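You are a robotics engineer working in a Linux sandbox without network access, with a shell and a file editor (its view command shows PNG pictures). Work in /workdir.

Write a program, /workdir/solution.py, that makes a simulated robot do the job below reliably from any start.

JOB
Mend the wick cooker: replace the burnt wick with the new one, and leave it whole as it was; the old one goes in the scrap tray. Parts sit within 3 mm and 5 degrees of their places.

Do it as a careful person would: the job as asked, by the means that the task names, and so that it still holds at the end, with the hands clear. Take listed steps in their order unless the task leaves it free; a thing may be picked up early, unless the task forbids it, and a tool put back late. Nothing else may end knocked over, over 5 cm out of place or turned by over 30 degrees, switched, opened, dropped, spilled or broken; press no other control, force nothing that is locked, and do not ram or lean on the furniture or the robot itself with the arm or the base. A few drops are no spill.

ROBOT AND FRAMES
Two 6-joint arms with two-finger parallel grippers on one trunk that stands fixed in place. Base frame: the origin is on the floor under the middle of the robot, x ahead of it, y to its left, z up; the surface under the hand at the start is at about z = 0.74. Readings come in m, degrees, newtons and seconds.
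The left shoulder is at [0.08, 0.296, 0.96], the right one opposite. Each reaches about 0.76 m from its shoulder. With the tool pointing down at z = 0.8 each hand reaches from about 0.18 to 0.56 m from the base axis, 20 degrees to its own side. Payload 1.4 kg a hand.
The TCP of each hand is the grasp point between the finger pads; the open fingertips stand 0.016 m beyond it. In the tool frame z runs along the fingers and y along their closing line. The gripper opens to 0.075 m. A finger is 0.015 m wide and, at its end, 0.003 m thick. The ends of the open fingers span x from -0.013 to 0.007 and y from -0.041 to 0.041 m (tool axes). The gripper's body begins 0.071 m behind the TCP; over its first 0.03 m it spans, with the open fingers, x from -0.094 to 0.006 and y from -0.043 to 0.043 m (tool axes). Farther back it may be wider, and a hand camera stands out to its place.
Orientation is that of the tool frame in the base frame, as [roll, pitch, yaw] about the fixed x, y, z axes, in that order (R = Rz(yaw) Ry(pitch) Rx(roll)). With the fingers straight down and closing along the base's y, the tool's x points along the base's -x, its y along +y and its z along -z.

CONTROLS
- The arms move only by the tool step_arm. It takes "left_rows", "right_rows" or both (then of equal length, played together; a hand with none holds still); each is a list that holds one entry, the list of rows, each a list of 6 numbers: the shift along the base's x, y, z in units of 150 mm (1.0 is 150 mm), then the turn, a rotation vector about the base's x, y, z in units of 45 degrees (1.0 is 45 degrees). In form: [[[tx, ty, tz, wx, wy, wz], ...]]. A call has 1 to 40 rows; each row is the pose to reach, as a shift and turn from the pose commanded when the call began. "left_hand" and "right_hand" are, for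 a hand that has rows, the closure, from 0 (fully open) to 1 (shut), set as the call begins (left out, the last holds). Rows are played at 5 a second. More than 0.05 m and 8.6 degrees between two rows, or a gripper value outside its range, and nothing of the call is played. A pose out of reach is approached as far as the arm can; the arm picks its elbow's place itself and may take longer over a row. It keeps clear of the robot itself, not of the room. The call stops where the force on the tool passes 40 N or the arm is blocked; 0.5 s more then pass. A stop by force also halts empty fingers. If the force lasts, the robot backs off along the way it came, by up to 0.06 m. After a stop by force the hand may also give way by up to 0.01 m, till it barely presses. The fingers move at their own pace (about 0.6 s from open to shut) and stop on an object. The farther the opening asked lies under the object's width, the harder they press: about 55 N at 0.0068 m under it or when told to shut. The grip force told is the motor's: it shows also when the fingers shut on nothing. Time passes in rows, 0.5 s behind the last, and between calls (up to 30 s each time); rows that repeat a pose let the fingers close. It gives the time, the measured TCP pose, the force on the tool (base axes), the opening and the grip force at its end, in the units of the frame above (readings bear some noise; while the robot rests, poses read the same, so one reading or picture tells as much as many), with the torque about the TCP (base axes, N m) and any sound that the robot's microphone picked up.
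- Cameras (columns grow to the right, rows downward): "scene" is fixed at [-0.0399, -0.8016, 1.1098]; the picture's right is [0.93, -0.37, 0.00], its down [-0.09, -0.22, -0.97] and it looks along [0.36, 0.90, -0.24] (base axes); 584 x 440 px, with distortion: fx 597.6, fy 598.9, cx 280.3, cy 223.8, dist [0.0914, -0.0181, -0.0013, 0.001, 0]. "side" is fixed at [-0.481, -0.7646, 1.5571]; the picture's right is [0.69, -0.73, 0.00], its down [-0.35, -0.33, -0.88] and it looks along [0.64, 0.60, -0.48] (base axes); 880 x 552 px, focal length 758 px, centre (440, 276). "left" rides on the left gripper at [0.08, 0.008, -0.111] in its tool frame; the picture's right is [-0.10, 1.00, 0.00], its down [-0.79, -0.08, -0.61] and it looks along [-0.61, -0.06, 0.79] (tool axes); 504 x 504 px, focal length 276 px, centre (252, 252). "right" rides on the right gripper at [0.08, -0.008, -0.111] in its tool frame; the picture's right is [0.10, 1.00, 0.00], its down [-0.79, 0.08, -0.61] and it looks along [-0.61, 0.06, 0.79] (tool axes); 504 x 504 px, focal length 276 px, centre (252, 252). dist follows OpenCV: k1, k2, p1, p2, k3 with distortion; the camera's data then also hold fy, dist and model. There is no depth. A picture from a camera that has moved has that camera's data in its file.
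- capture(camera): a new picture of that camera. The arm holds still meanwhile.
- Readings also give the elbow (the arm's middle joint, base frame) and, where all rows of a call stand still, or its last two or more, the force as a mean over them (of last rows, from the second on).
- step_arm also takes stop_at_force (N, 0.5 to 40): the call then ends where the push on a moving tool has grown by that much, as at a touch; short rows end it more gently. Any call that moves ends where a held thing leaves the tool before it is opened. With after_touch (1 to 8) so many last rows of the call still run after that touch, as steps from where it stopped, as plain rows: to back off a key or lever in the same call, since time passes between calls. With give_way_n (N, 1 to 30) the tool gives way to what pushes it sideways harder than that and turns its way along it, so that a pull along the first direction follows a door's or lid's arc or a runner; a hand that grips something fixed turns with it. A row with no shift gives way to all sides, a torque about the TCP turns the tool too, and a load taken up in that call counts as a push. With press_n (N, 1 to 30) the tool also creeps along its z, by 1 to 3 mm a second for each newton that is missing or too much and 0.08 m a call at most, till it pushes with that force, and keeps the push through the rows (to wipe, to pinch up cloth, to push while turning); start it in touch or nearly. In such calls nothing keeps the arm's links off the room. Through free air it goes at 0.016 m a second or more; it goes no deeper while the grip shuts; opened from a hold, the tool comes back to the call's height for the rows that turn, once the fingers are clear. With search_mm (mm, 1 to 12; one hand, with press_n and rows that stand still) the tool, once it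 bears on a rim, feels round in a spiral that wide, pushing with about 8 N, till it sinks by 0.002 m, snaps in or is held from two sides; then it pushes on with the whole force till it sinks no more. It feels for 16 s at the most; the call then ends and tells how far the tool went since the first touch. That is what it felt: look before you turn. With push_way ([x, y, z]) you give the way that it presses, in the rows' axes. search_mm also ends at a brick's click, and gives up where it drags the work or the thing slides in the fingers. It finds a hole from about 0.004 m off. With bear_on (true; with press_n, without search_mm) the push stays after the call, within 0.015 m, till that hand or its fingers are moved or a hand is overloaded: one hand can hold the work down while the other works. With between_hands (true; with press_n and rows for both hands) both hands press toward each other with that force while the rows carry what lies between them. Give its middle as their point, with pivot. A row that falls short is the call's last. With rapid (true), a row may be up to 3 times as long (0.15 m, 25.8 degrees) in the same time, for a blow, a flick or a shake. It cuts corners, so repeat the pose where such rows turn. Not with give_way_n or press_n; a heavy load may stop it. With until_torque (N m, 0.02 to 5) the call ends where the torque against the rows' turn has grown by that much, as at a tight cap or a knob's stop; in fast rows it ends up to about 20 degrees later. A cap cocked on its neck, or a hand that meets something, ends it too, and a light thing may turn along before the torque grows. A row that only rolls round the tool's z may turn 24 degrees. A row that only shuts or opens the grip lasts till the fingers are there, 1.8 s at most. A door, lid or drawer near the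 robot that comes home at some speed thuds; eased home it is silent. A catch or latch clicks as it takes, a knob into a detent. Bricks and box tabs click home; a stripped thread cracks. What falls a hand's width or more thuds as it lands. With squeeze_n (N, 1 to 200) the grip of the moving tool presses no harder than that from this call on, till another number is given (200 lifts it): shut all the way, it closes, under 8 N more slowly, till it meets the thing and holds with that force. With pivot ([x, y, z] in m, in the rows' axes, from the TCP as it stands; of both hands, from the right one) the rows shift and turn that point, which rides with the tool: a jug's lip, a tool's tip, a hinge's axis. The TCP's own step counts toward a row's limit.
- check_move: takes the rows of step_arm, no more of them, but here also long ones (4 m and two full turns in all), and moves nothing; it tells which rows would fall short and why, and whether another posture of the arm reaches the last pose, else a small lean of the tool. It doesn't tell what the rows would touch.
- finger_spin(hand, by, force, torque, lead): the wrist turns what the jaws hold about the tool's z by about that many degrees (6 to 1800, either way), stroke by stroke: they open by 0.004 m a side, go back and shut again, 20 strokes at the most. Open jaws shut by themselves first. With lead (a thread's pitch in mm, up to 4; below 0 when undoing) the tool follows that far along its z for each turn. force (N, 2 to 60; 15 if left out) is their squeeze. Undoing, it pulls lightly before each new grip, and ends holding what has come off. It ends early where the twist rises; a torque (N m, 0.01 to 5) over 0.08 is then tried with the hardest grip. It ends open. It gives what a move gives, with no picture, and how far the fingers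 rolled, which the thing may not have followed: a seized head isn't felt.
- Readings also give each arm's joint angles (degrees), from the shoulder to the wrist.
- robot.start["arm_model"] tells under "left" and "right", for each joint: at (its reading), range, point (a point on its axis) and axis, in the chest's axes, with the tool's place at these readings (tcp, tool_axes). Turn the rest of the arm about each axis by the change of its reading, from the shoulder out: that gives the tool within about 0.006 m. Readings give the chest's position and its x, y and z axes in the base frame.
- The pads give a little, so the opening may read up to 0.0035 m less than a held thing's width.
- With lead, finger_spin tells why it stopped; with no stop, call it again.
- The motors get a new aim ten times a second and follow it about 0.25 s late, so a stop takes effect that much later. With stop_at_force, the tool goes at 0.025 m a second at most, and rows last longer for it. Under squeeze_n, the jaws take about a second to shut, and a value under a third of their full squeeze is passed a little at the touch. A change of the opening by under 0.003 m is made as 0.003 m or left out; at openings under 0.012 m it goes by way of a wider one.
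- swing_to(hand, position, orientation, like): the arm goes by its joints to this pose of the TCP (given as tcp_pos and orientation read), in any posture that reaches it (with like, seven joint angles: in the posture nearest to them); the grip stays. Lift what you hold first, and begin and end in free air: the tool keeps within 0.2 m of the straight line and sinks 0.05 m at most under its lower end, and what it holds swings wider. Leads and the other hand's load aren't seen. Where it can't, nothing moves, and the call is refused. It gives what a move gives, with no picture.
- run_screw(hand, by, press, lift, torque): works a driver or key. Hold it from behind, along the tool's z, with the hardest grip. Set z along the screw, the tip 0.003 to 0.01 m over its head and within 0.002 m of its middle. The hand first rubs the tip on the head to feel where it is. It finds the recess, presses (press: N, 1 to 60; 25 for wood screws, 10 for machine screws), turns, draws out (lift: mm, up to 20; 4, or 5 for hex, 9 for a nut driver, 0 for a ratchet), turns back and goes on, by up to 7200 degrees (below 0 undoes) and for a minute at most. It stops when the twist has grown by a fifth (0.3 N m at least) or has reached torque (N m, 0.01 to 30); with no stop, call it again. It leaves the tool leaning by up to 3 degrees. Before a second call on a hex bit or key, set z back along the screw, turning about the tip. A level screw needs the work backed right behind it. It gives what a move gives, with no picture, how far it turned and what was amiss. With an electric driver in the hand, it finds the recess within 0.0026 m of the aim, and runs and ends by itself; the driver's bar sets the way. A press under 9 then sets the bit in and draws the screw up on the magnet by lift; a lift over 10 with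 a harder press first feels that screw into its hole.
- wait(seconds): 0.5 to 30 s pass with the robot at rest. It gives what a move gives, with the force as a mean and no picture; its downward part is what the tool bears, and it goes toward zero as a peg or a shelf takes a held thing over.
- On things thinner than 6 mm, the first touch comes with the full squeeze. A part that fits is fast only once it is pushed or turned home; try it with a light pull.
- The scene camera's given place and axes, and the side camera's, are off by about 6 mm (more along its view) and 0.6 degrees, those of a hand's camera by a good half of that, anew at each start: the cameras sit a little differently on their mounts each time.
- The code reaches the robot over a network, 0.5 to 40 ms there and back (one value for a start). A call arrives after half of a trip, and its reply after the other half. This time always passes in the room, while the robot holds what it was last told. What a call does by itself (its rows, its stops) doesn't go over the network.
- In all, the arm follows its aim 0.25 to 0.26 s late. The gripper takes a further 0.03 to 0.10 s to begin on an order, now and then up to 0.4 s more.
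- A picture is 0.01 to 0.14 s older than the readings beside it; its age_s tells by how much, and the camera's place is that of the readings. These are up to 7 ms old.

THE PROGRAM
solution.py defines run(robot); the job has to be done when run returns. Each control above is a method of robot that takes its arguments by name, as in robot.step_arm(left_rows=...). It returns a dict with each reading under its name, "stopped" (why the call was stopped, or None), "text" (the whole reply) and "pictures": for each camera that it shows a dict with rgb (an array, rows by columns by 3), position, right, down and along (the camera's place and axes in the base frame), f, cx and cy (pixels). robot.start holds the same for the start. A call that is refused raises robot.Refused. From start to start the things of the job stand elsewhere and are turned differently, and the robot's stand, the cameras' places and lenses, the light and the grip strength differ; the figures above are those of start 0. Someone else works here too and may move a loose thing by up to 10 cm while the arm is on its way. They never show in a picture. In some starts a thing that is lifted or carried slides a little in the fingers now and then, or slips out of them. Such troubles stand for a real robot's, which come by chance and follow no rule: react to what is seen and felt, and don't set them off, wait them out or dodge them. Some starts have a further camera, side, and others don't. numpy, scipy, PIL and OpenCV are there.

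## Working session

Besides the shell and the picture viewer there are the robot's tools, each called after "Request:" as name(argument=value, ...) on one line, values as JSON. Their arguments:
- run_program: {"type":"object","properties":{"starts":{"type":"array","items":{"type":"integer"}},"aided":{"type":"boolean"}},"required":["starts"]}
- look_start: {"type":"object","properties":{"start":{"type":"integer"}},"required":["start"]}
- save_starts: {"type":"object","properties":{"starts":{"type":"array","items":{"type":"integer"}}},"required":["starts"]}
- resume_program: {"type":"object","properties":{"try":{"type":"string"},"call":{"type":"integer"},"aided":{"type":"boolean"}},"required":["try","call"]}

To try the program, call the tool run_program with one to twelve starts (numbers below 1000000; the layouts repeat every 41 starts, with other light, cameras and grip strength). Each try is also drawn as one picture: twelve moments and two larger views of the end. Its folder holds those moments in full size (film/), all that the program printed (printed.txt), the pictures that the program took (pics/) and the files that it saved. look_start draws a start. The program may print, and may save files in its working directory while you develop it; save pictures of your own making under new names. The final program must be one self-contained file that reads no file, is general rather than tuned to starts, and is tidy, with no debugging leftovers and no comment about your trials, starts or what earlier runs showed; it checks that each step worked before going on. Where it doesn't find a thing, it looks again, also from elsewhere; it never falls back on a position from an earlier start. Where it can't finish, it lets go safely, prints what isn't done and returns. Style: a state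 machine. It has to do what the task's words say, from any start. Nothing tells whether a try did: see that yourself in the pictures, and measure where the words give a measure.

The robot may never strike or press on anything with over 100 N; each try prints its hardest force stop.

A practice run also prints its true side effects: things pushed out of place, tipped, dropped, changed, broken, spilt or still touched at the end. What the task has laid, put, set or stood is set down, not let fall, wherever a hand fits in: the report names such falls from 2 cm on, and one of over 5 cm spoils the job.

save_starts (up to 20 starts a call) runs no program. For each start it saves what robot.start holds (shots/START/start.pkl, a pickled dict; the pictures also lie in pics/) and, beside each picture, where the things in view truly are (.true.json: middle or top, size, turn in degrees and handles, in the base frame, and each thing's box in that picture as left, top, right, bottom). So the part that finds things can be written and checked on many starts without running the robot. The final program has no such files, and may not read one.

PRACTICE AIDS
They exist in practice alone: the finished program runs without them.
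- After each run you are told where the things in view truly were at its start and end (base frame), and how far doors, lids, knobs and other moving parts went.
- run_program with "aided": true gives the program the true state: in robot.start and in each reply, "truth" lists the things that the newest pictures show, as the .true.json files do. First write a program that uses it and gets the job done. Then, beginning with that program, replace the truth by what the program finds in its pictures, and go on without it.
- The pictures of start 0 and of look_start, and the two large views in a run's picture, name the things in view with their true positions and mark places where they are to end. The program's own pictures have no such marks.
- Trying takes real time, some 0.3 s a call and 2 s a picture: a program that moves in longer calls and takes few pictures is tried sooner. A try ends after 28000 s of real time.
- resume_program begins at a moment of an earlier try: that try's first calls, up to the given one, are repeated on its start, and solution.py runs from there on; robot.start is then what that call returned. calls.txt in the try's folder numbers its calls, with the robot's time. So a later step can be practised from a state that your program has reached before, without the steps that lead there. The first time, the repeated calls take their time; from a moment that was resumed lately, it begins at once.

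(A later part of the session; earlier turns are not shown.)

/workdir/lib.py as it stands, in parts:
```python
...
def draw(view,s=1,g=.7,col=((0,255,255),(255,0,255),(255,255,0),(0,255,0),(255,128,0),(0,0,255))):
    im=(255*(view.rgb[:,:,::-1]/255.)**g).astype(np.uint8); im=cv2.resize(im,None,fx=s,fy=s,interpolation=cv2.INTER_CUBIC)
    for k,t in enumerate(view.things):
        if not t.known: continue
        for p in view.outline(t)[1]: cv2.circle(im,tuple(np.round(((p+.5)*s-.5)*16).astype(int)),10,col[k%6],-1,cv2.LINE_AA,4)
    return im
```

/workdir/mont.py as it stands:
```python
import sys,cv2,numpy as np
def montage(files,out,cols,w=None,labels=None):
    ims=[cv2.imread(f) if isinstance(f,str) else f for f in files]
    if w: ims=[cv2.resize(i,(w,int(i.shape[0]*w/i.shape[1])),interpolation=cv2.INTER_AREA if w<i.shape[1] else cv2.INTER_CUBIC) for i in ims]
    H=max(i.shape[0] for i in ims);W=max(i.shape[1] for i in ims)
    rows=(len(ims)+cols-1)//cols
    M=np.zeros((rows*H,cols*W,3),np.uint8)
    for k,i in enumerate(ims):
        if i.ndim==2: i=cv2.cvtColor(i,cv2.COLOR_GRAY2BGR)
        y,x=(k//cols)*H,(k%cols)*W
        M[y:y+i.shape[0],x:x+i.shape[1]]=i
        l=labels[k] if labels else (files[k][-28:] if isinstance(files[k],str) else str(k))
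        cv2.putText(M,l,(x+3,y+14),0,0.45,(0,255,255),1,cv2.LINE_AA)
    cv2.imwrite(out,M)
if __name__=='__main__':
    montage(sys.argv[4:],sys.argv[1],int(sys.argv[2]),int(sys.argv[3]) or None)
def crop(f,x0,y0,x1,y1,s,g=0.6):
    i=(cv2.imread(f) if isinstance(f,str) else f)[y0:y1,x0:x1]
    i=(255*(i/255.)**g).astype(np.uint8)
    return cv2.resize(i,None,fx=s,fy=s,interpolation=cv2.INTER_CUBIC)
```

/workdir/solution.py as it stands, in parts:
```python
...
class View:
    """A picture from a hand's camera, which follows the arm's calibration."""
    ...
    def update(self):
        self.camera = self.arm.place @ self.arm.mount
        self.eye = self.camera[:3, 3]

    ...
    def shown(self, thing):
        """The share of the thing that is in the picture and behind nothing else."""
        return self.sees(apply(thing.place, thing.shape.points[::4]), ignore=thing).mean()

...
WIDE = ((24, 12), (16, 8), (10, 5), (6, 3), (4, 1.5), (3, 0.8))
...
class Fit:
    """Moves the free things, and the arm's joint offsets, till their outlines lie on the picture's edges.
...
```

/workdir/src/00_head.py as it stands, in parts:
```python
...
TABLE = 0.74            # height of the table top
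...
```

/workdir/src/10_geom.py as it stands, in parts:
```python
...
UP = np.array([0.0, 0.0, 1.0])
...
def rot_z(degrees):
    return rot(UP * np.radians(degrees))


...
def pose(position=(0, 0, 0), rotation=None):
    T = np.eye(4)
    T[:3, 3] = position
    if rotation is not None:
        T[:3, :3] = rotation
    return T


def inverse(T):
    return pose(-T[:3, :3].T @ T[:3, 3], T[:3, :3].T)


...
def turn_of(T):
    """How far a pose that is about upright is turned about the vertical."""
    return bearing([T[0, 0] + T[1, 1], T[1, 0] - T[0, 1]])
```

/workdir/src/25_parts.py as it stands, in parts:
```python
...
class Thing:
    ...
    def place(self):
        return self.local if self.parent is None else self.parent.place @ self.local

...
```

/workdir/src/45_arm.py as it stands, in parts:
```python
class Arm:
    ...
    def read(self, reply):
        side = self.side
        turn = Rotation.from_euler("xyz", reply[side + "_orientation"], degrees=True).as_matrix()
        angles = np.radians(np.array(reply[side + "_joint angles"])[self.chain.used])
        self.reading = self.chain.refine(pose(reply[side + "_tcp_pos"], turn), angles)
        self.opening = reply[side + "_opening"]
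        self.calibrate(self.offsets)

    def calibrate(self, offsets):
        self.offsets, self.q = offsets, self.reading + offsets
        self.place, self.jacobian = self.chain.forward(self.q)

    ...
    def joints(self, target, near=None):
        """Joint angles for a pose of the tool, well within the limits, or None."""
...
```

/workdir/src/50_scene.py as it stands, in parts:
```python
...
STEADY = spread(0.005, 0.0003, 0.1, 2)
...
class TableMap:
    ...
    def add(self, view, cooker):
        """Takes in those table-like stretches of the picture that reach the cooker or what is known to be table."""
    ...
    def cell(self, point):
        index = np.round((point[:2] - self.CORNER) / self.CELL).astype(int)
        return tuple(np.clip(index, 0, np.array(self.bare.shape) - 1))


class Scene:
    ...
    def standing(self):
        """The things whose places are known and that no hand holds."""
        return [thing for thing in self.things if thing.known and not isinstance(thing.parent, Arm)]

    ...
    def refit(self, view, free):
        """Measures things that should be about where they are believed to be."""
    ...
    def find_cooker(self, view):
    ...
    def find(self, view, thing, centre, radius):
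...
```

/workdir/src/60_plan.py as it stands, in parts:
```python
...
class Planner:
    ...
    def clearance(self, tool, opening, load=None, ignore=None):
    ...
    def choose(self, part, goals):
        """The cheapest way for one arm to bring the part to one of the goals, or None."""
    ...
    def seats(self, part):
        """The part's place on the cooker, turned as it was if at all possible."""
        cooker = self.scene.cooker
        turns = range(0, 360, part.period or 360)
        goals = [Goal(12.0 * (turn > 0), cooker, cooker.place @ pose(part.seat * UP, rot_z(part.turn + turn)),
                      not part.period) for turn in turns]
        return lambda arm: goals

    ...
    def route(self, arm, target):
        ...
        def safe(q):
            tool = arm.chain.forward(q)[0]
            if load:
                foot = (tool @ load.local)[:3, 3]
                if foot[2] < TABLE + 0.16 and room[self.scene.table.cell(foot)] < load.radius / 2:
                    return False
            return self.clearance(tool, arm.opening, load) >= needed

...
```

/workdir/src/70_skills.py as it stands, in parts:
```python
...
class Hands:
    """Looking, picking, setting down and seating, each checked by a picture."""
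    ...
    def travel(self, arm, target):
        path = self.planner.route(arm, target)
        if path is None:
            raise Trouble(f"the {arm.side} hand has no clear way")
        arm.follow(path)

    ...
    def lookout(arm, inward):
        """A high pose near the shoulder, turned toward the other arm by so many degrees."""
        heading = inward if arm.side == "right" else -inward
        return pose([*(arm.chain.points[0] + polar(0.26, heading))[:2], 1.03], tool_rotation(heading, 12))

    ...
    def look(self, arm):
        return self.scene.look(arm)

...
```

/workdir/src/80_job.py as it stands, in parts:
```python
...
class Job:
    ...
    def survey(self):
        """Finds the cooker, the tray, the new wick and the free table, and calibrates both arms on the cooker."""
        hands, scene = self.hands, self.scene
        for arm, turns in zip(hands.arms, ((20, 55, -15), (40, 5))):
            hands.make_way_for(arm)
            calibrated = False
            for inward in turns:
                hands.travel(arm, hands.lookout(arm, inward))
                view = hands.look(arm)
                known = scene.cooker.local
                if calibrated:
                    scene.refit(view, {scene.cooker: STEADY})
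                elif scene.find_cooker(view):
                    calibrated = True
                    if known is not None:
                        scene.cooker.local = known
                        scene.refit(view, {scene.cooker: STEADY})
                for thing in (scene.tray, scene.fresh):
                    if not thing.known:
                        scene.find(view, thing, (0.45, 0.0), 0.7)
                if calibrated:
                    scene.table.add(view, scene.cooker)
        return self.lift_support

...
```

```bash
cd /workdir; cat src/70_skills.py; cat dev.py lib.py mk.sh
```

```text
# ---------------------------------------------------------------- handling

class Hands:
    """Looking, picking, setting down and seating, each checked by a picture."""

    def __init__(self, robot):
        self.arms = [Arm(robot, "left"), Arm(robot, "right")]
        self.scene = Scene()
        self.planner = Planner(self.scene, self.arms)

    # ---- getting about

    def travel(self, arm, target):
        path = self.planner.route(arm, target)
        if path is None:
            raise Trouble(f"the {arm.side} hand has no clear way")
        arm.follow(path)

    @staticmethod
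    def lookout(arm, inward):
        """A high pose near the shoulder, turned toward the other arm by so many degrees."""
        heading = inward if arm.side == "right" else -inward
        return pose([*(arm.chain.points[0] + polar(0.26, heading))[:2], 1.03], tool_rotation(heading, 12))

    def rest(self, arm):
        target = self.lookout(arm, -45)
        if np.linalg.norm((target - arm.place)[:3, 3]) > 0.04:
            self.travel(arm, target)

    def make_way_for(self, arm):
        for other in self.arms:
            if other is not arm:
                self.rest(other)

    # ---- seeing

    def look(self, arm):
        return self.scene.look(arm)

    def measure(self, arm, thing):
        """Measures a thing, with what carries it and what the hand holds, from where the hand is."""
        scene, view = self.scene, self.look(arm)
        base, load = thing.lineage()[-1], scene.held_by(arm)
        free = {base: STANDING}
        if thing is not base:
            free[thing] = SEATED
        if load:
            free[load] = HELD
        if scene.refit(view, free):
            return view
        if load:
            self.check_load(arm, view)
        if scene.find(view, base, base.place[:3, 3], 0.14) and scene.refit(view, free):
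            return view
        if not scene.refit(view, {base: STANDING}):
            thing = base
        self.lose(thing)
        raise Trouble(f"the {thing.name} isn't where it was")

    @staticmethod
    def lose(thing):
        thing.last_seen = thing.place[:3, 3]
        thing.parent, thing.local = None, None

    def check_load(self, arm, view=None):
        """Measures how the part lies in the fingers."""
        part = self.scene.held_by(arm)
        if abs(arm.opening - part.width) > 0.004:
            raise Trouble(f"the {part.name} isn't between the fingers")
        if not self.scene.refit(view or self.look(arm), {part: HELD}):
            raise Trouble(f"the {part.name} doesn't show in the hand")

    def search(self, thing):
        """Looks for a thing, first where it was last seen and then all over the table."""
        scene, spot = self.scene, thing.last_seen
        looks = []
        if spot is not None:
            spot = np.r_[spot[:2], TABLE + 0.03]
            looks = [self.planner.outlook(spot, swing, [arm]) for swing in (0, 40, -40)
                     for arm in sorted(self.arms, key=lambda arm: arm.distance_to(spot))]
        looks += [(arm, self.lookout(arm, inward)) for arm in self.arms for inward in (-20, 10, 35, 60)]
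        for arm, tool in filter(None, looks):
            if scene.held_by(arm):
                continue
            self.make_way_for(arm)
            self.travel(arm, tool)
            if scene.find(self.look(arm), thing, (0.45, 0.0), 0.7):
                return
        raise Trouble(f"the {thing.name} can't be found")

    # ---- taking and leaving

    def pick(self, arm, part, grasp):
        self.make_way_for(arm)
        planned = part.place
        self.travel(arm, shifted(planned @ grasp, HOVER * UP))
        arm.grip(part.opening)
        self.measure(arm, part)
        if np.linalg.norm((part.place - planned)[:3, 3]) > 0.03:
            raise Trouble(f"the {part.name} has been moved")
        for height, within in ((0.028, 0.003), (0.0, 0.0015)):
            arm.move(shifted(part.place @ grasp, height * UP), 0.008)
            for _ in range(3):
                arm.settle(shifted(part.place @ grasp, height * UP), within)
                self.measure(arm, part)
                if arm.miss(shifted(part.place @ grasp, height * UP)) < within + 0.001:
                    break
            if arm.miss(shifted(part.place @ grasp, height * UP)) > 0.006:
                raise Trouble(f"the fingers don't get around the {part.name}")
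        on_cooker = part.parent is self.scene.cooker
        if on_cooker and not part.moved:
            part.turn = turn_of(part.local)
        rise = part.clear - part.local[2, 3] if on_cooker else 0.03
        arm.grip(0, part.force, rows=8)
        part.put(part.place, arm)
        part.moved = True
        self.check_load(arm)
        arm.move(shifted(arm.place, min(rise, 0.02) * UP), 0.004, free=not on_cooker)
        if rise > 0.022:
            arm.move(shifted(arm.place, (rise - 0.02) * UP), 0.006, free=not on_cooker)
        self.check_load(arm)

    def lower(self, arm, tool_at, height, depth):
        """Lowers the load to the given height and on till it is borne, at most by depth. True if it is."""
        for reach in np.arange(0.004, depth + 0.001, 0.004):
            target = tool_at(height - reach)
            arm.move(target, 0.004, free=False)
            if arm.place[2, 3] - target[2, 3] > 0.0055:
                return True
        return False

    def release(self, arm, part, parent):
        arm.grip(part.opening, part.force)
        part.put(part.place, parent)
        arm.move(shifted(arm.place, HOVER * UP), 0.008)

    def set_down(self, arm, part, parent, place):
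        """Stands the held part on the table or in the tray."""
        local = place if parent is None else inverse(parent.place) @ place

        def tool_at(height):
            return shifted(local if parent is None else parent.place @ local, height * UP) @ inverse(part.local)

        hover = 0.02 if parent is None else TRAY_SIZE[2] + 0.022
        self.travel(arm, tool_at(hover))
        if parent is None:
            self.check_load(arm)
        else:
            self.measure(arm, parent)
            self.travel(arm, tool_at(hover))
        arm.move(tool_at(0.012), 0.006)
        if not self.lower(arm, tool_at, 0.0, 0.024):
            self.scene.table.barred |= self.scene.table.within(place[:3, 3], 0.05)
            raise Trouble(f"nothing bears the {part.name} there")
        self.release(arm, part, parent)
        part.local = pose([*part.local[:2, 3], local[2, 3]], rot_z(turn_of(part.local)))
        self.measure(arm, part)

    def seat(self, arm, part, place):
        """Lines the held part up over its seat by the camera, eases it in and lowers it home."""
        cooker = self.scene.cooker
        turn = rot_z(turn_of(inverse(cooker.place) @ place))

        def tool_at(height):
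            return cooker.place @ pose(height * UP, turn) @ inverse(part.local)

        def offset():
            return inverse(cooker.place) @ part.place

        def line_up(height, within):
            for _ in range(5):
                arm.settle(tool_at(height), within, part.local[:3, 3])
                self.measure(arm, cooker)
                if arm.miss(tool_at(height), part.local[:3, 3]) < within + 0.0004:
                    return

        self.travel(arm, tool_at(part.clear))
        self.measure(arm, cooker)
        self.travel(arm, tool_at(part.clear))
        if part.clear - part.entry > 0.03:
            line_up(part.clear - 0.01, 0.002)
        arm.move(tool_at(part.entry + 0.009), 0.006)
        self.measure(arm, cooker)
        line_up(part.entry + 0.004, 0.0007)
        for _ in range(7):
            height = offset()[2, 3]
            if height < part.entry - 0.005:
                break
            arm.pulse(arm.chain.solve(tool_at(height - 0.0025), arm.q)[0] - arm.q, free=height > part.entry + 0.003)
        self.measure(arm, cooker)
        if offset()[2, 3] > part.entry - 0.003:
            raise Trouble(f"the {part.name} doesn't enter its seat")
        for extra in (0.002, 0.005, 0.009):
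            arm.move(tool_at(part.seat - extra), 0.004, free=False)
            self.measure(arm, cooker)
            if offset()[2, 3] < part.seat + 0.0012:
                break
        else:
            if offset()[2, 3] > part.seat + 0.004:
                raise Trouble(f"the {part.name} doesn't go home")
        self.release(arm, part, cooker)
        part.local = pose(part.seat * UP, turn)
        self.measure(arm, part)

    def bring(self, part, goals, onward=None):
        """Takes the part to one of the goals, or, where that is out of easy reach, a stage toward the point onward."""
        planner = self.planner
        plan = planner.choose(part, goals(part))
        if onward is not None and (plan is None or plan.cost > 4.5) and part.stages < 3:
            stage = planner.choose(part, planner.table_spots(part, onward))
            if stage and (plan is None or stage.cost + 2 < plan.cost):
                plan, part.stages = stage, part.stages + 1
        if plan is None and isinstance(part.parent, Arm):
            plan = planner.choose(part, planner.table_spots(part))
        if plan is None:
            raise Trouble(f"there is no way to move the {part.name}")
        if part.parent is not plan.arm:
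            self.pick(plan.arm, part, plan.grasp)
        if plan.parent is self.scene.cooker:
            self.seat(plan.arm, part, plan.place)
        else:
            self.set_down(plan.arm, part, plan.parent, plan.place)

    def recover(self):
        """After a trouble: finds out what the hands hold and takes them up and out of harm's way."""
        for arm in self.arms:
            part = self.scene.held_by(arm)
            if part:
                arm.grip(0, part.force)
                try:
                    self.check_load(arm)
                except Trouble:
                    self.lose(part)
                    arm.grip(part.opening)
            low = part.place[2, 3] < TABLE + part.clear if part and part.known else arm.place[2, 3] < CRUISE
            path = low and arm.line(shifted(arm.place, 0.04 * UP), 0.006)
            if path:
                arm.follow(path, free=False)




# ======== development logging
import pickle as _pk, time as _tm, traceback as _tb
np.set_printoptions(suppress=True,precision=1,linewidth=200,formatter={'float':lambda x:'%.1f'%x})
_K=np.repeat([1e3,57.3],3); _L=open('log.txt','w'); _views=[]; _st={'n':0,'t':0,'t0':_tm.time()}
def _log(*a): print(f"[{_st['n']} {_st['t']:.0f}s]",*a,file=_L,flush=True)
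def _wrap(cls,name,before=None,after=None):
    f=getattr(cls,name); static=isinstance(cls.__dict__[name],staticmethod)
    def g(*a,**k):
        c=before(*a,**k) if before else None
        r=f(*a,**k)
        if after: after(r,c,*a,**k)
        return r
    g.__name__=name; setattr(cls,name,staticmethod(g) if static else g)
def _snap(things): return [(t.name,None if t.parent is None else getattr(t.parent,'name','arm_'+getattr(t.parent,'side','')),t.local) for t in things]
def _look(v,c,sc,arm):
    _views.append(dict(call=_st['n'],side=arm.side,reading=arm.reading,offsets=arm.offsets,doubt=arm.doubt,mount=arm.mount,opening=arm.opening,things=_snap(sc.things),focal=v.focal,centre=v.centre)); v.rec=_views[-1]; _st['sc']=sc
    _log('LOOK',len(_views)-1,arm.side,arm.place[:3,3]*1e3)
_wrap(Scene,'look',after=_look)
def _acc(r,c,f):
    v=f.view; v.rec['after']=(v.arm.offsets,_snap(v.things)); out=[]
    for t,p in zip(f.free,c):
        s=f'{t.name} q{f.matches[t]:.2f}'+('' if p is None else f' d{difference(t.local,p)*_K}' )
        if t.parent is None: s+=f' at{t.place[:2,3]*1e3} {turn_of(t.place):.1f}'
        elif isinstance(t.parent,Arm) and _st['sc'].cooker in f.free: o=inverse(_st['sc'].cooker.place)@t.place; s+=f' REL{o[:3,3]*1e3} tilt{tilt_of(o):.1f} turn{turn_of(o):.1f}'
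        elif isinstance(t.parent,Arm): s+=f' z{(t.place[2,3]-TABLE)*1e3:.1f} tilt{tilt_of(t.place):.1f}'
        else: s+=f' loc{t.local[:3,3]*1e3} tilt{tilt_of(t.local):.1f} turn{turn_of(t.local):.1f}'
        out.append(s)
    _log('   fit',' | '.join(out),'off',np.degrees(v.arm.offsets))
_wrap(Fit,'accept',lambda f:[t.local for t in f.free],_acc)
def _ab(r,c,fits):
    if not r: _log('   nofit',[(round(f.quality,2),round(f.score,2)) for f in fits][:8])
_oab=Scene.accept_best
def _accept_best(fits):
    fits=list(fits); r=_oab(fits); _ab(r,None,fits); return r
Scene.accept_best=staticmethod(_accept_best)
_wrap(Scene,'measure_mount',after=lambda r,c,v:_log('   mount',round(r[0],2),difference(r[1],v.arm.mount)*_K))
_wrap(Arm,'follow',lambda a,p,free=True:a.q,lambda r,c,a,p,free=True:_log('  follow',a.side[0],len(p),'' if free else 'contact','err',difference(a.place,a.chain.forward(p[-1])[0])[:3]*1e3,'jerr',np.degrees(a.q-p[-1])*10,'run',np.degrees(p[-1]-c)))
_pul=[]
_wrap(Arm,'pulse',lambda a,ch,free=True:(a.q,a.place,a.breakaway.copy()),lambda r,c,a,ch,free=True:(_pul.append((a.side,ch,a.q-c[0],c[2],free,c[0],a.play.copy())),_st.get('in') or _log('  pulse want',(a.jacobian@ch)[:3]*1e3,'got',difference(a.place,c[1])[:3]*1e3)))
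_wrap(Arm,'settle',lambda a,T,w,point=(0,0,0),tries=10:(_st.__setitem__('in',1),_st['n'],a.miss(T,point)),lambda r,c,a,*x,**k:(_st.__setitem__('in',0),_log(f'  settle {c[2]*1e3:.1f}->{r*1e3:.1f} in {_st["n"]-c[1]}')))
_wrap(Arm,'grip',after=lambda r,c,a,o,*x,**k:_log('  grip',a.side[0],o,'->',a.opening))
def _pl(p,c,pl,part,goals):
    if p is None: return _log(' plan',part.name,'NONE')
    T=p.place@p.grasp; _log(' plan',part.name,p.arm.side,f'cost {p.cost:.1f} lean {180-tilt_of(T):.0f} swing {wrap(heading_of(T)-p.arm.heading_to(T[:3,3])):.0f} to',getattr(p.parent,'name','table'),p.place[:3,3]*1e3)
_wrap(Planner,'choose',after=_pl)
for _n in('pick','set_down','seat','search','recover'): _wrap(Hands,_n,lambda h,*a,_n=_n,**k:_log('==',_n,*[getattr(x,'name',getattr(x,'side','')) for x in a]))
_ti=Trouble.__init__
def _tinit(s,m): _ti(s,m); _log('!!TROUBLE',m)
Trouble.__init__=_tinit
class _R:
    def __init__(s,r): s.r=r; s.start=r.start; s.Refused=r.Refused
    def __getattr__(s,n):
        def g(**k):
            _st['n']+=1
            try: r=getattr(s.r,n)(**k)
            except s.r.Refused as e: _log('!!REFUSED',e); raise
            _st['t']=r.get('time_s') or _st['t']
            txt=[l for l in r['text'].split('\n') if any(w in l.lower() for w in('sound','heard','short','thud','click'))]
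            if txt or r.get('stopped'): _log('!!TEXT',r.get('stopped'),txt)
            return r
        return g
def run(robot):
    job=Job(_R(robot))
    try: job.run()
    except Exception: _tb.print_exc(file=_L); print(_tb.format_exc()[-600:])
    finally:
        print('calls',_st['n'],'looks',len(_views),'robot s',_st['t'],'real s',round(_tm.time()-_st['t0']),'cpu',round(_tm.process_time()))
        _pk.dump(dict(views=_views,pulses=_pul,bare=job.scene.table.bare,start={k:v for k,v in robot.start.items() if k not in('pictures','truth')}),open('rec.pkl','wb')); _L.flush()
import glob,pickle,json,time,sys
for _f in sorted(glob.glob('/workdir/src/*.py')): exec(compile(open(_f).read(),_f,'exec'))
from mont import montage,crop
np.set_printoptions(suppress=True,precision=2,linewidth=180)
K=np.repeat([1e3,57.3],3)
class Fake:
    def __init__(s,n): s.start=pickle.load(open(f'/workdir/shots/{n}/start.pkl','rb'))
    def capture(s,camera): return s.start
def truth(s):
    T={}
    for f in glob.glob(f'/workdir/shots/{s}/pics/*.true.json'):
        for t in json.load(open(f))['things']: T[t['name']]=t
    return T
def draw(view,s=1,g=.7,col=((0,255,255),(255,0,255),(255,255,0),(0,255,0),(255,128,0),(0,0,255))):
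    im=(255*(view.rgb[:,:,::-1]/255.)**g).astype(np.uint8); im=cv2.resize(im,None,fx=s,fy=s,interpolation=cv2.INTER_CUBIC)
    for k,t in enumerate(view.things):
        if not t.known: continue
        for p in view.outline(t)[1]: cv2.circle(im,tuple(np.round(((p+.5)*s-.5)*16).astype(int)),10,col[k%6],-1,cv2.LINE_AA,4)
    return im
#!/bin/sh
cd /workdir; cat src/*.py > solution.py; [ "$1" = final ] || cat dev.py >> solution.py; python3 -c "import ast;ast.parse(open('solution.py').read())"; wc -l solution.py
```

```bash
cd /workdir; cat >> lib.py <<'EOF'
from PIL import Image
class Rep:
    """Rebuilds scene and arms of a recorded run at look k."""
    def __init__(s,run):
        s.dir=glob.glob(f'/workdir/runs/{run}*')[0]; s.rec=pickle.load(open(s.dir+'/rec.pkl','rb')); s.start=s.rec['start']
        s.hands=Hands(s); s.scene=s.hands.scene; s.planner=s.hands.planner; s.scene.table.bare=s.rec['bare']
        s.pics=sorted(glob.glob(s.dir+'/pics/*.png'))
    def at(s,k,after=True):
        for j in range(k+1):
            v=s.rec['views'][j]; arm=s.hands.arms[v['side']=='right']
            arm.reading,arm.doubt,arm.mount,arm.opening=v['reading'],v['doubt'],v['mount'],v['opening']
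            off,snap=v['after'] if (after or j<k) and 'after' in v and j>3 else (v['offsets'],v['things'])
            arm.calibrate(off)
        names={t.name:t for t in s.scene.things}; names.update({'arm_left':s.hands.arms[0],'arm_right':s.hands.arms[1],None:None})
        for n,p,l in snap:
            if n in names: names[n].parent,names[n].local=names[p],l
        s.arm=arm; s.v=v
        return arm
    def file(s,k):
        v=s.rec['views'][k]
        return [p for p in s.pics if not p.split('/')[-1].startswith('000_')][k]
    def view(s,k,after=True):
        arm=s.at(k,after); v=s.v
        return View(dict(rgb=np.array(Image.open(s.file(k))),f=v['focal'],cx=v['centre'][0]+.5,cy=v['centre'][1]+.5),arm,s.scene.things)
EOF
ls runs/008_start8/pics | head -20; ls runs/008_start8/pics | wc -l
cat > t7.py <<'EOF'
from lib import *
R=Rep('008'); arm=R.at(35); P=R.planner; sc=R.scene; part=sc.fresh
plan=P.choose(part,P.seats(part))
turn=rot_z(turn_of(inverse(sc.cooker.place)@plan.place))
T=sc.cooker.place@pose(part.clear*UP,turn)@inverse(part.local)
print(T,arm.joints(T),P.clearance(T,arm.opening,part),P.clearance(arm.place,arm.opening,part))
room=sc.table.room(sc.standing())
for s in np.linspace(0,1,15):
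    p=part.place[:3,3]*(1-s)+s*sc.cooker.place[:3,3]; print(p,room[sc.table.cell(p)])
cv2.imwrite('v/a.png',cv2.resize((sc.table.bare[::-1,::-1]*255).astype(np.uint8),None,fx=3,fy=3,interpolation=0))
EOF
python3 t7.py
```

```text
000_left.json
000_left.png
000_right.json
000_right.png
000_scene.json
000_scene.png
000_side.json
000_side.png
001_left.json
001_left.png
003_left.json
003_left.png
006_right.json
006_right.png
008_right.json
008_right.png
012_left.json
012_left.png
015_left.json
015_left.png
96
[[-0.64  0.71  0.29  0.38]
 [ 0.65  0.7  -0.3   0.15]
 [-0.42 -0.   -0.91  0.91]
 [ 0.    0.    0.    1.  ]] [ 0.41  0.14  1.98  0.61  1.41 -0.35] 0.023455489762526798 0.006919533696961197
[ 0.48 -0.07  0.75] 0.0
[ 0.47 -0.05  0.75] 0.0
[ 0.47 -0.04  0.75] 0.0
[ 0.46 -0.02  0.75] 0.005
[ 0.45 -0.01  0.75] 0.0069999998
[0.45 0.01 0.75] 0.0
[0.44 0.02 0.75] 0.01
[0.43 0.04 0.75] 0.026968999
[0.42 0.05 0.75] 0.0429535
[0.42 0.07 0.75] 0.05793799
[0.41 0.08 0.74] 0.07590699
[0.4  0.1  0.74] 0.09089148
[0.4  0.12 0.74] 0.10886048
[0.39 0.13 0.74] 0.123844974
[0.38 0.15 0.74] 0.13881397
```

View /workdir/v/a.png

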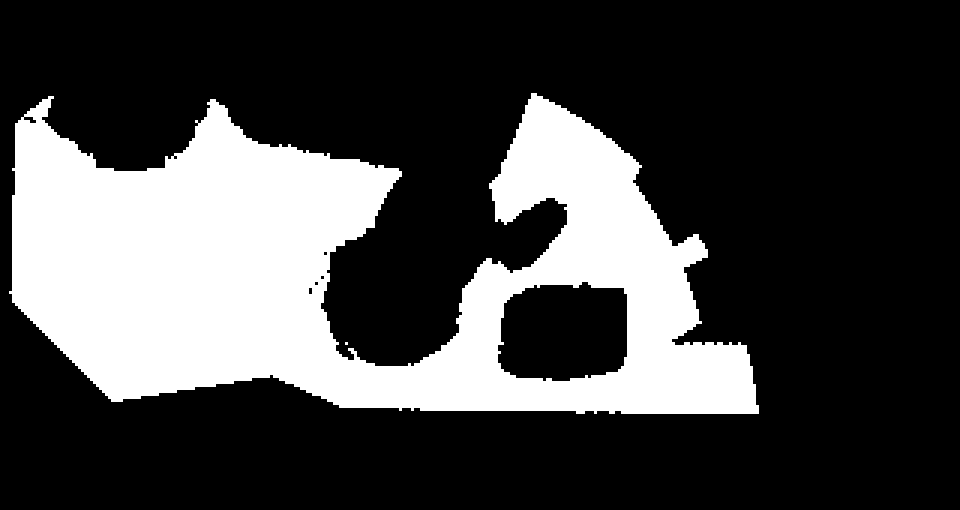

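```bash
cd /workdir; cat mont.py; ls runs/008_start8; python3 - <<'EOF'
from lib import *
R=Rep('008')
ims=[draw(R.view(k)) for k in (4,5,6,7,8,30)]
cv2.imwrite('v/b.png',np.vstack([np.hstack(ims[:3]),np.hstack(ims[3:])]))
EOF
```

```text
import sys,cv2,numpy as np
def montage(files,out,cols,w=None,labels=None):
    ims=[cv2.imread(f) if isinstance(f,str) else f for f in files]
    if w: ims=[cv2.resize(i,(w,int(i.shape[0]*w/i.shape[1])),interpolation=cv2.INTER_AREA if w<i.shape[1] else cv2.INTER_CUBIC) for i in ims]
    H=max(i.shape[0] for i in ims);W=max(i.shape[1] for i in ims)
    rows=(len(ims)+cols-1)//cols
    M=np.zeros((rows*H,cols*W,3),np.uint8)
    for k,i in enumerate(ims):
        if i.ndim==2: i=cv2.cvtColor(i,cv2.COLOR_GRAY2BGR)
        y,x=(k//cols)*H,(k%cols)*W
        M[y:y+i.shape[0],x:x+i.shape[1]]=i
        l=labels[k] if labels else (files[k][-28:] if isinstance(files[k],str) else str(k))
        cv2.putText(M,l,(x+3,y+14),0,0.45,(0,255,255),1,cv2.LINE_AA)
    cv2.imwrite(out,M)
if __name__=='__main__':
    montage(sys.argv[4:],sys.argv[1],int(sys.argv[2]),int(sys.argv[3]) or None)
def crop(f,x0,y0,x1,y1,s,g=0.6):
    i=(cv2.imread(f) if isinstance(f,str) else f)[y0:y1,x0:x1]
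    i=(255*(i/255.)**g).astype(np.uint8)
    return cv2.resize(i,None,fx=s,fy=s,interpolation=cv2.INTER_CUBIC)
calls.txt
film
film.png
log.txt
pics
printed.txt
rec.pkl
solution.py
```

View /workdir/v/b.png

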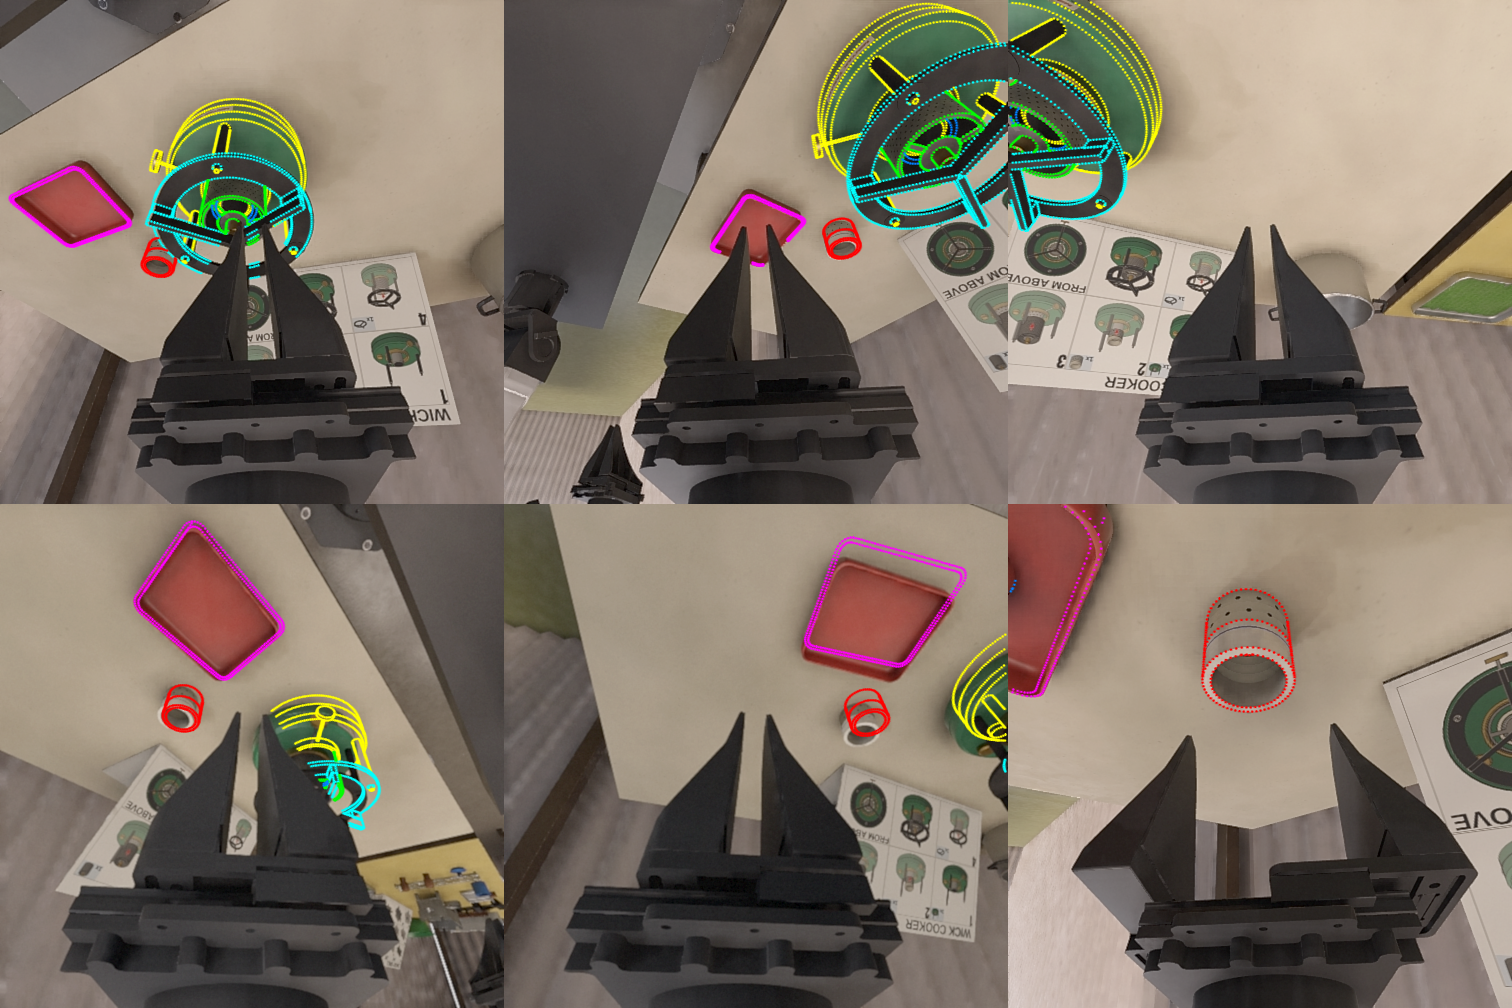

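```bash
cd /workdir; python3 - <<'EOF'
from lib import *
R=Rep('008'); sc=R.scene
for k in (7,8):
    v=R.view(k); print(np.degrees(v.arm.reading), np.degrees(v.arm.offsets))
    for sch in (WIDE,((40,20),)+WIDE):
        f=Fit(v,{sc.cooker:STEADY,sc.tray:STEADY,sc.fresh:STEADY},sch); print(k,{t.name:round(m,2) for t,m in f.matches.items()},np.degrees(f.result[0]))
print(R.pics[8:20])
EOF
cat runs/008_start8/printed.txt | tail -30; head -30 runs/008_start8/calls.txt | cut -c1-150
```

```text
[39.27 -3.   95.64 75.1  89.13 -0.71] [0. 0. 0. 0. 0. 0.]
7 {'cooker': 0.64, 'scrap tray': 0.63, 'pan support': 0.67, 'chimney': 0.53, 'burnt wick': 0.0, 'new wick': 0.69} [ 2.14 -1.79  1.1   0.6   1.54 -0.9 ]
7 {'cooker': 0.64, 'scrap tray': 0.63, 'pan support': 0.67, 'chimney': 0.53, 'burnt wick': 0.0, 'new wick': 0.69} [ 2.14 -1.79  1.1   0.6   1.53 -0.9 ]
[ 4.78 -2.56 95.27 75.96 89.73 -0.31] [0. 0. 0. 0. 0. 0.]
8 {'cooker': 0.59, 'scrap tray': 0.53, 'pan support': 0.67, 'chimney': 0.0, 'burnt wick': 0.0, 'new wick': 0.72} [ 0.88 -2.02  1.87  0.19  0.77 -2.5 ]
8 {'cooker': 0.58, 'scrap tray': 0.54, 'pan support': 0.67, 'chimney': 0.0, 'burnt wick': 0.0, 'new wick': 0.72} [ 0.92 -2.02  1.91  0.14  0.78 -2.46]
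['/workdir/runs/008_start8/pics/012_left.png', '/workdir/runs/008_start8/pics/015_left.png', '/workdir/runs/008_start8/pics/018_left.png', '/workdir/runs/008_start8/pics/022_right.png', '/workdir/runs/008_start8/pics/024_right.png', '/workdir/runs/008_start8/pics/030_left.png', '/workdir/runs/008_start8/pics/032_left.png', '/workdir/runs/008_start8/pics/037_left.png', '/workdir/runs/008_start8/pics/039_left.png', '/workdir/runs/008_start8/pics/043_left.png', '/workdir/runs/008_start8/pics/046_left.png', '/workdir/runs/008_start8/pics/053_left.png']
fit_new_wick: the left hand has no clear way
fit_new_wick: the left hand has no clear way
fit_new_wick: the left hand has no clear way
fit_new_wick: the left hand has no clear way
fit_new_wick: the left hand has no clear way
fit_new_wick: the left hand has no clear way
fit_new_wick: the left hand has no clear way
fit_new_wick: the left hand has no clear way
Not done
calls 132 looks 44 robot s 213.6 real s 245 cpu 17
1 0.1 s capture
2 5.0 s step_arm
3 5.0 s capture
4 7.4 s step_arm
5 7.5 s capture
6 11.9 s step_arm
7 11.9 s capture
8 14.0 s step_arm
9 18.6 s step_arm
10 18.6 s capture
11 24.4 s step_arm
12 24.4 s capture
13 29.5 s step_arm
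14 29.5 s capture
15 32.8 s step_arm
16 38.1 s step_arm
17 38.2 s capture
18 42.3 s step_arm
19 42.3 s capture
20 46.8 s step_arm
21 51.6 s step_arm
22 53.4 s step_arm
23 53.4 s capture
24 55.6 s step_arm
25 55.6 s capture
26 57.9 s step_arm
27 58.8 s step_arm
28 59.7 s step_arm
29 59.8 s capture
30 62.6 s step_arm
```

```bash
cd /workdir; python3 - <<'EOF'
import re
def sub(f,a,b):
    s=open(f).read(); assert s.count(a)==1,(f,a,s.count(a)); open(f,'w').write(s.replace(a,b))
sub('src/60_plan.py','''                if foot[2] < TABLE + 0.16 and room[self.scene.table.cell(foot)] < load.radius / 2:
                    return False
''','''                between = min(np.linalg.norm((tool - stop)[:2, 3]) for stop in (arm.place, target)) > 0.07
                if between and foot[2] < TABLE + 0.16 and room[self.scene.table.cell(foot)] < load.radius / 2:
                    return False
''')
sub('src/80_job.py','''            calibrated = False
            for inward in turns:
                hands.travel(arm, hands.lookout(arm, inward))
                view = hands.look(arm)
                known = scene.cooker.local
                if calibrated:
                    scene.refit(view, {scene.cooker: STEADY})
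                elif scene.find_cooker(view):
                    calibrated = True
                    if known is not None:
                        scene.cooker.local = known
                        scene.refit(view, {scene.cooker: STEADY})
                for thing in (scene.tray, scene.fresh):
                    if not thing.known:
                        scene.find(view, thing, (0.45, 0.0), 0.7)
                if calibrated:
                    scene.table.add(view, scene.cooker)
''','''            for inward in turns:
                hands.travel(arm, hands.lookout(arm, inward))
                view = hands.look(arm)
                in_view = [thing for thing in scene.standing() if thing.parent is None and view.shown(thing) > 0.4]
                if in_view:
                    scene.refit(view, dict.fromkeys(in_view, STEADY))
                for thing in (scene.cooker, scene.tray, scene.fresh):
                    if not thing.known:
                        scene.find(view, thing, (0.45, 0.0), 0.7)
                if scene.cooker.known:
                    scene.table.add(view, scene.cooker)
''')
sub('src/70_skills.py','''        if scene.refit(view, free):
            return view
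        if load:''','''        if scene.refit(view, free):
            scene.table.add(view, scene.cooker)
            return view
        if load:''')
EOF
cat > sub.py <<'EOF'
def sub(f,a,b):
    f='/workdir/src/'+f if not f.startswith('/') else f
    s=open(f).read(); assert s.count(a)==1,(f,a,s.count(a)); open(f,'w').write(s.replace(a,b))
EOF
./mk.sh
```

```text
1688 solution.py
```

Request:
run_program(starts=[8])

```text
start 8: the program ran to its end; ended at 326 s after 218 calls; force stops 0; side effects: none; picture: runs/009_start8/film.png
truly, at the start (base frame, m): wick cooker middle [0.389, 0.145, 0.816], turned -45.0 degrees; new wick middle [0.497, -0.065, 0.765], turned -139.0 degrees; burner chimney middle [0.394, 0.15, 0.844], turned -45.0 degrees; pan support middle [0.395, 0.15, 0.897], turned -45.0 degrees; burnt wick middle [0.394, 0.15, 0.82], turned -45.0 degrees; stove scrap top [0.35, -0.13, 0.744], turned -90.0 degrees; scrap tray middle [0.35, -0.13, 0.754], turned -90.0 degrees
truly, at the end (base frame, m): wick cooker middle [0.389, 0.145, 0.816], turned -45.0 degrees; new wick middle [0.394, 0.151, 0.82], turned -137.0 degrees; burner chimney middle [0.394, 0.15, 0.844], turned -38.0 degrees; pan support middle [0.395, 0.151, 0.897], turned -45.0 degrees; burnt wick middle [0.35, -0.13, 0.769], turned -57.0 degrees; stove scrap top [0.35, -0.13, 0.744], turned -90.0 degrees
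The cooker has its new wick and is whole again; the burnt wick is in the scrap tray.
calls 218 looks 67 robot s 326.3 real s 400 cpu 24
```

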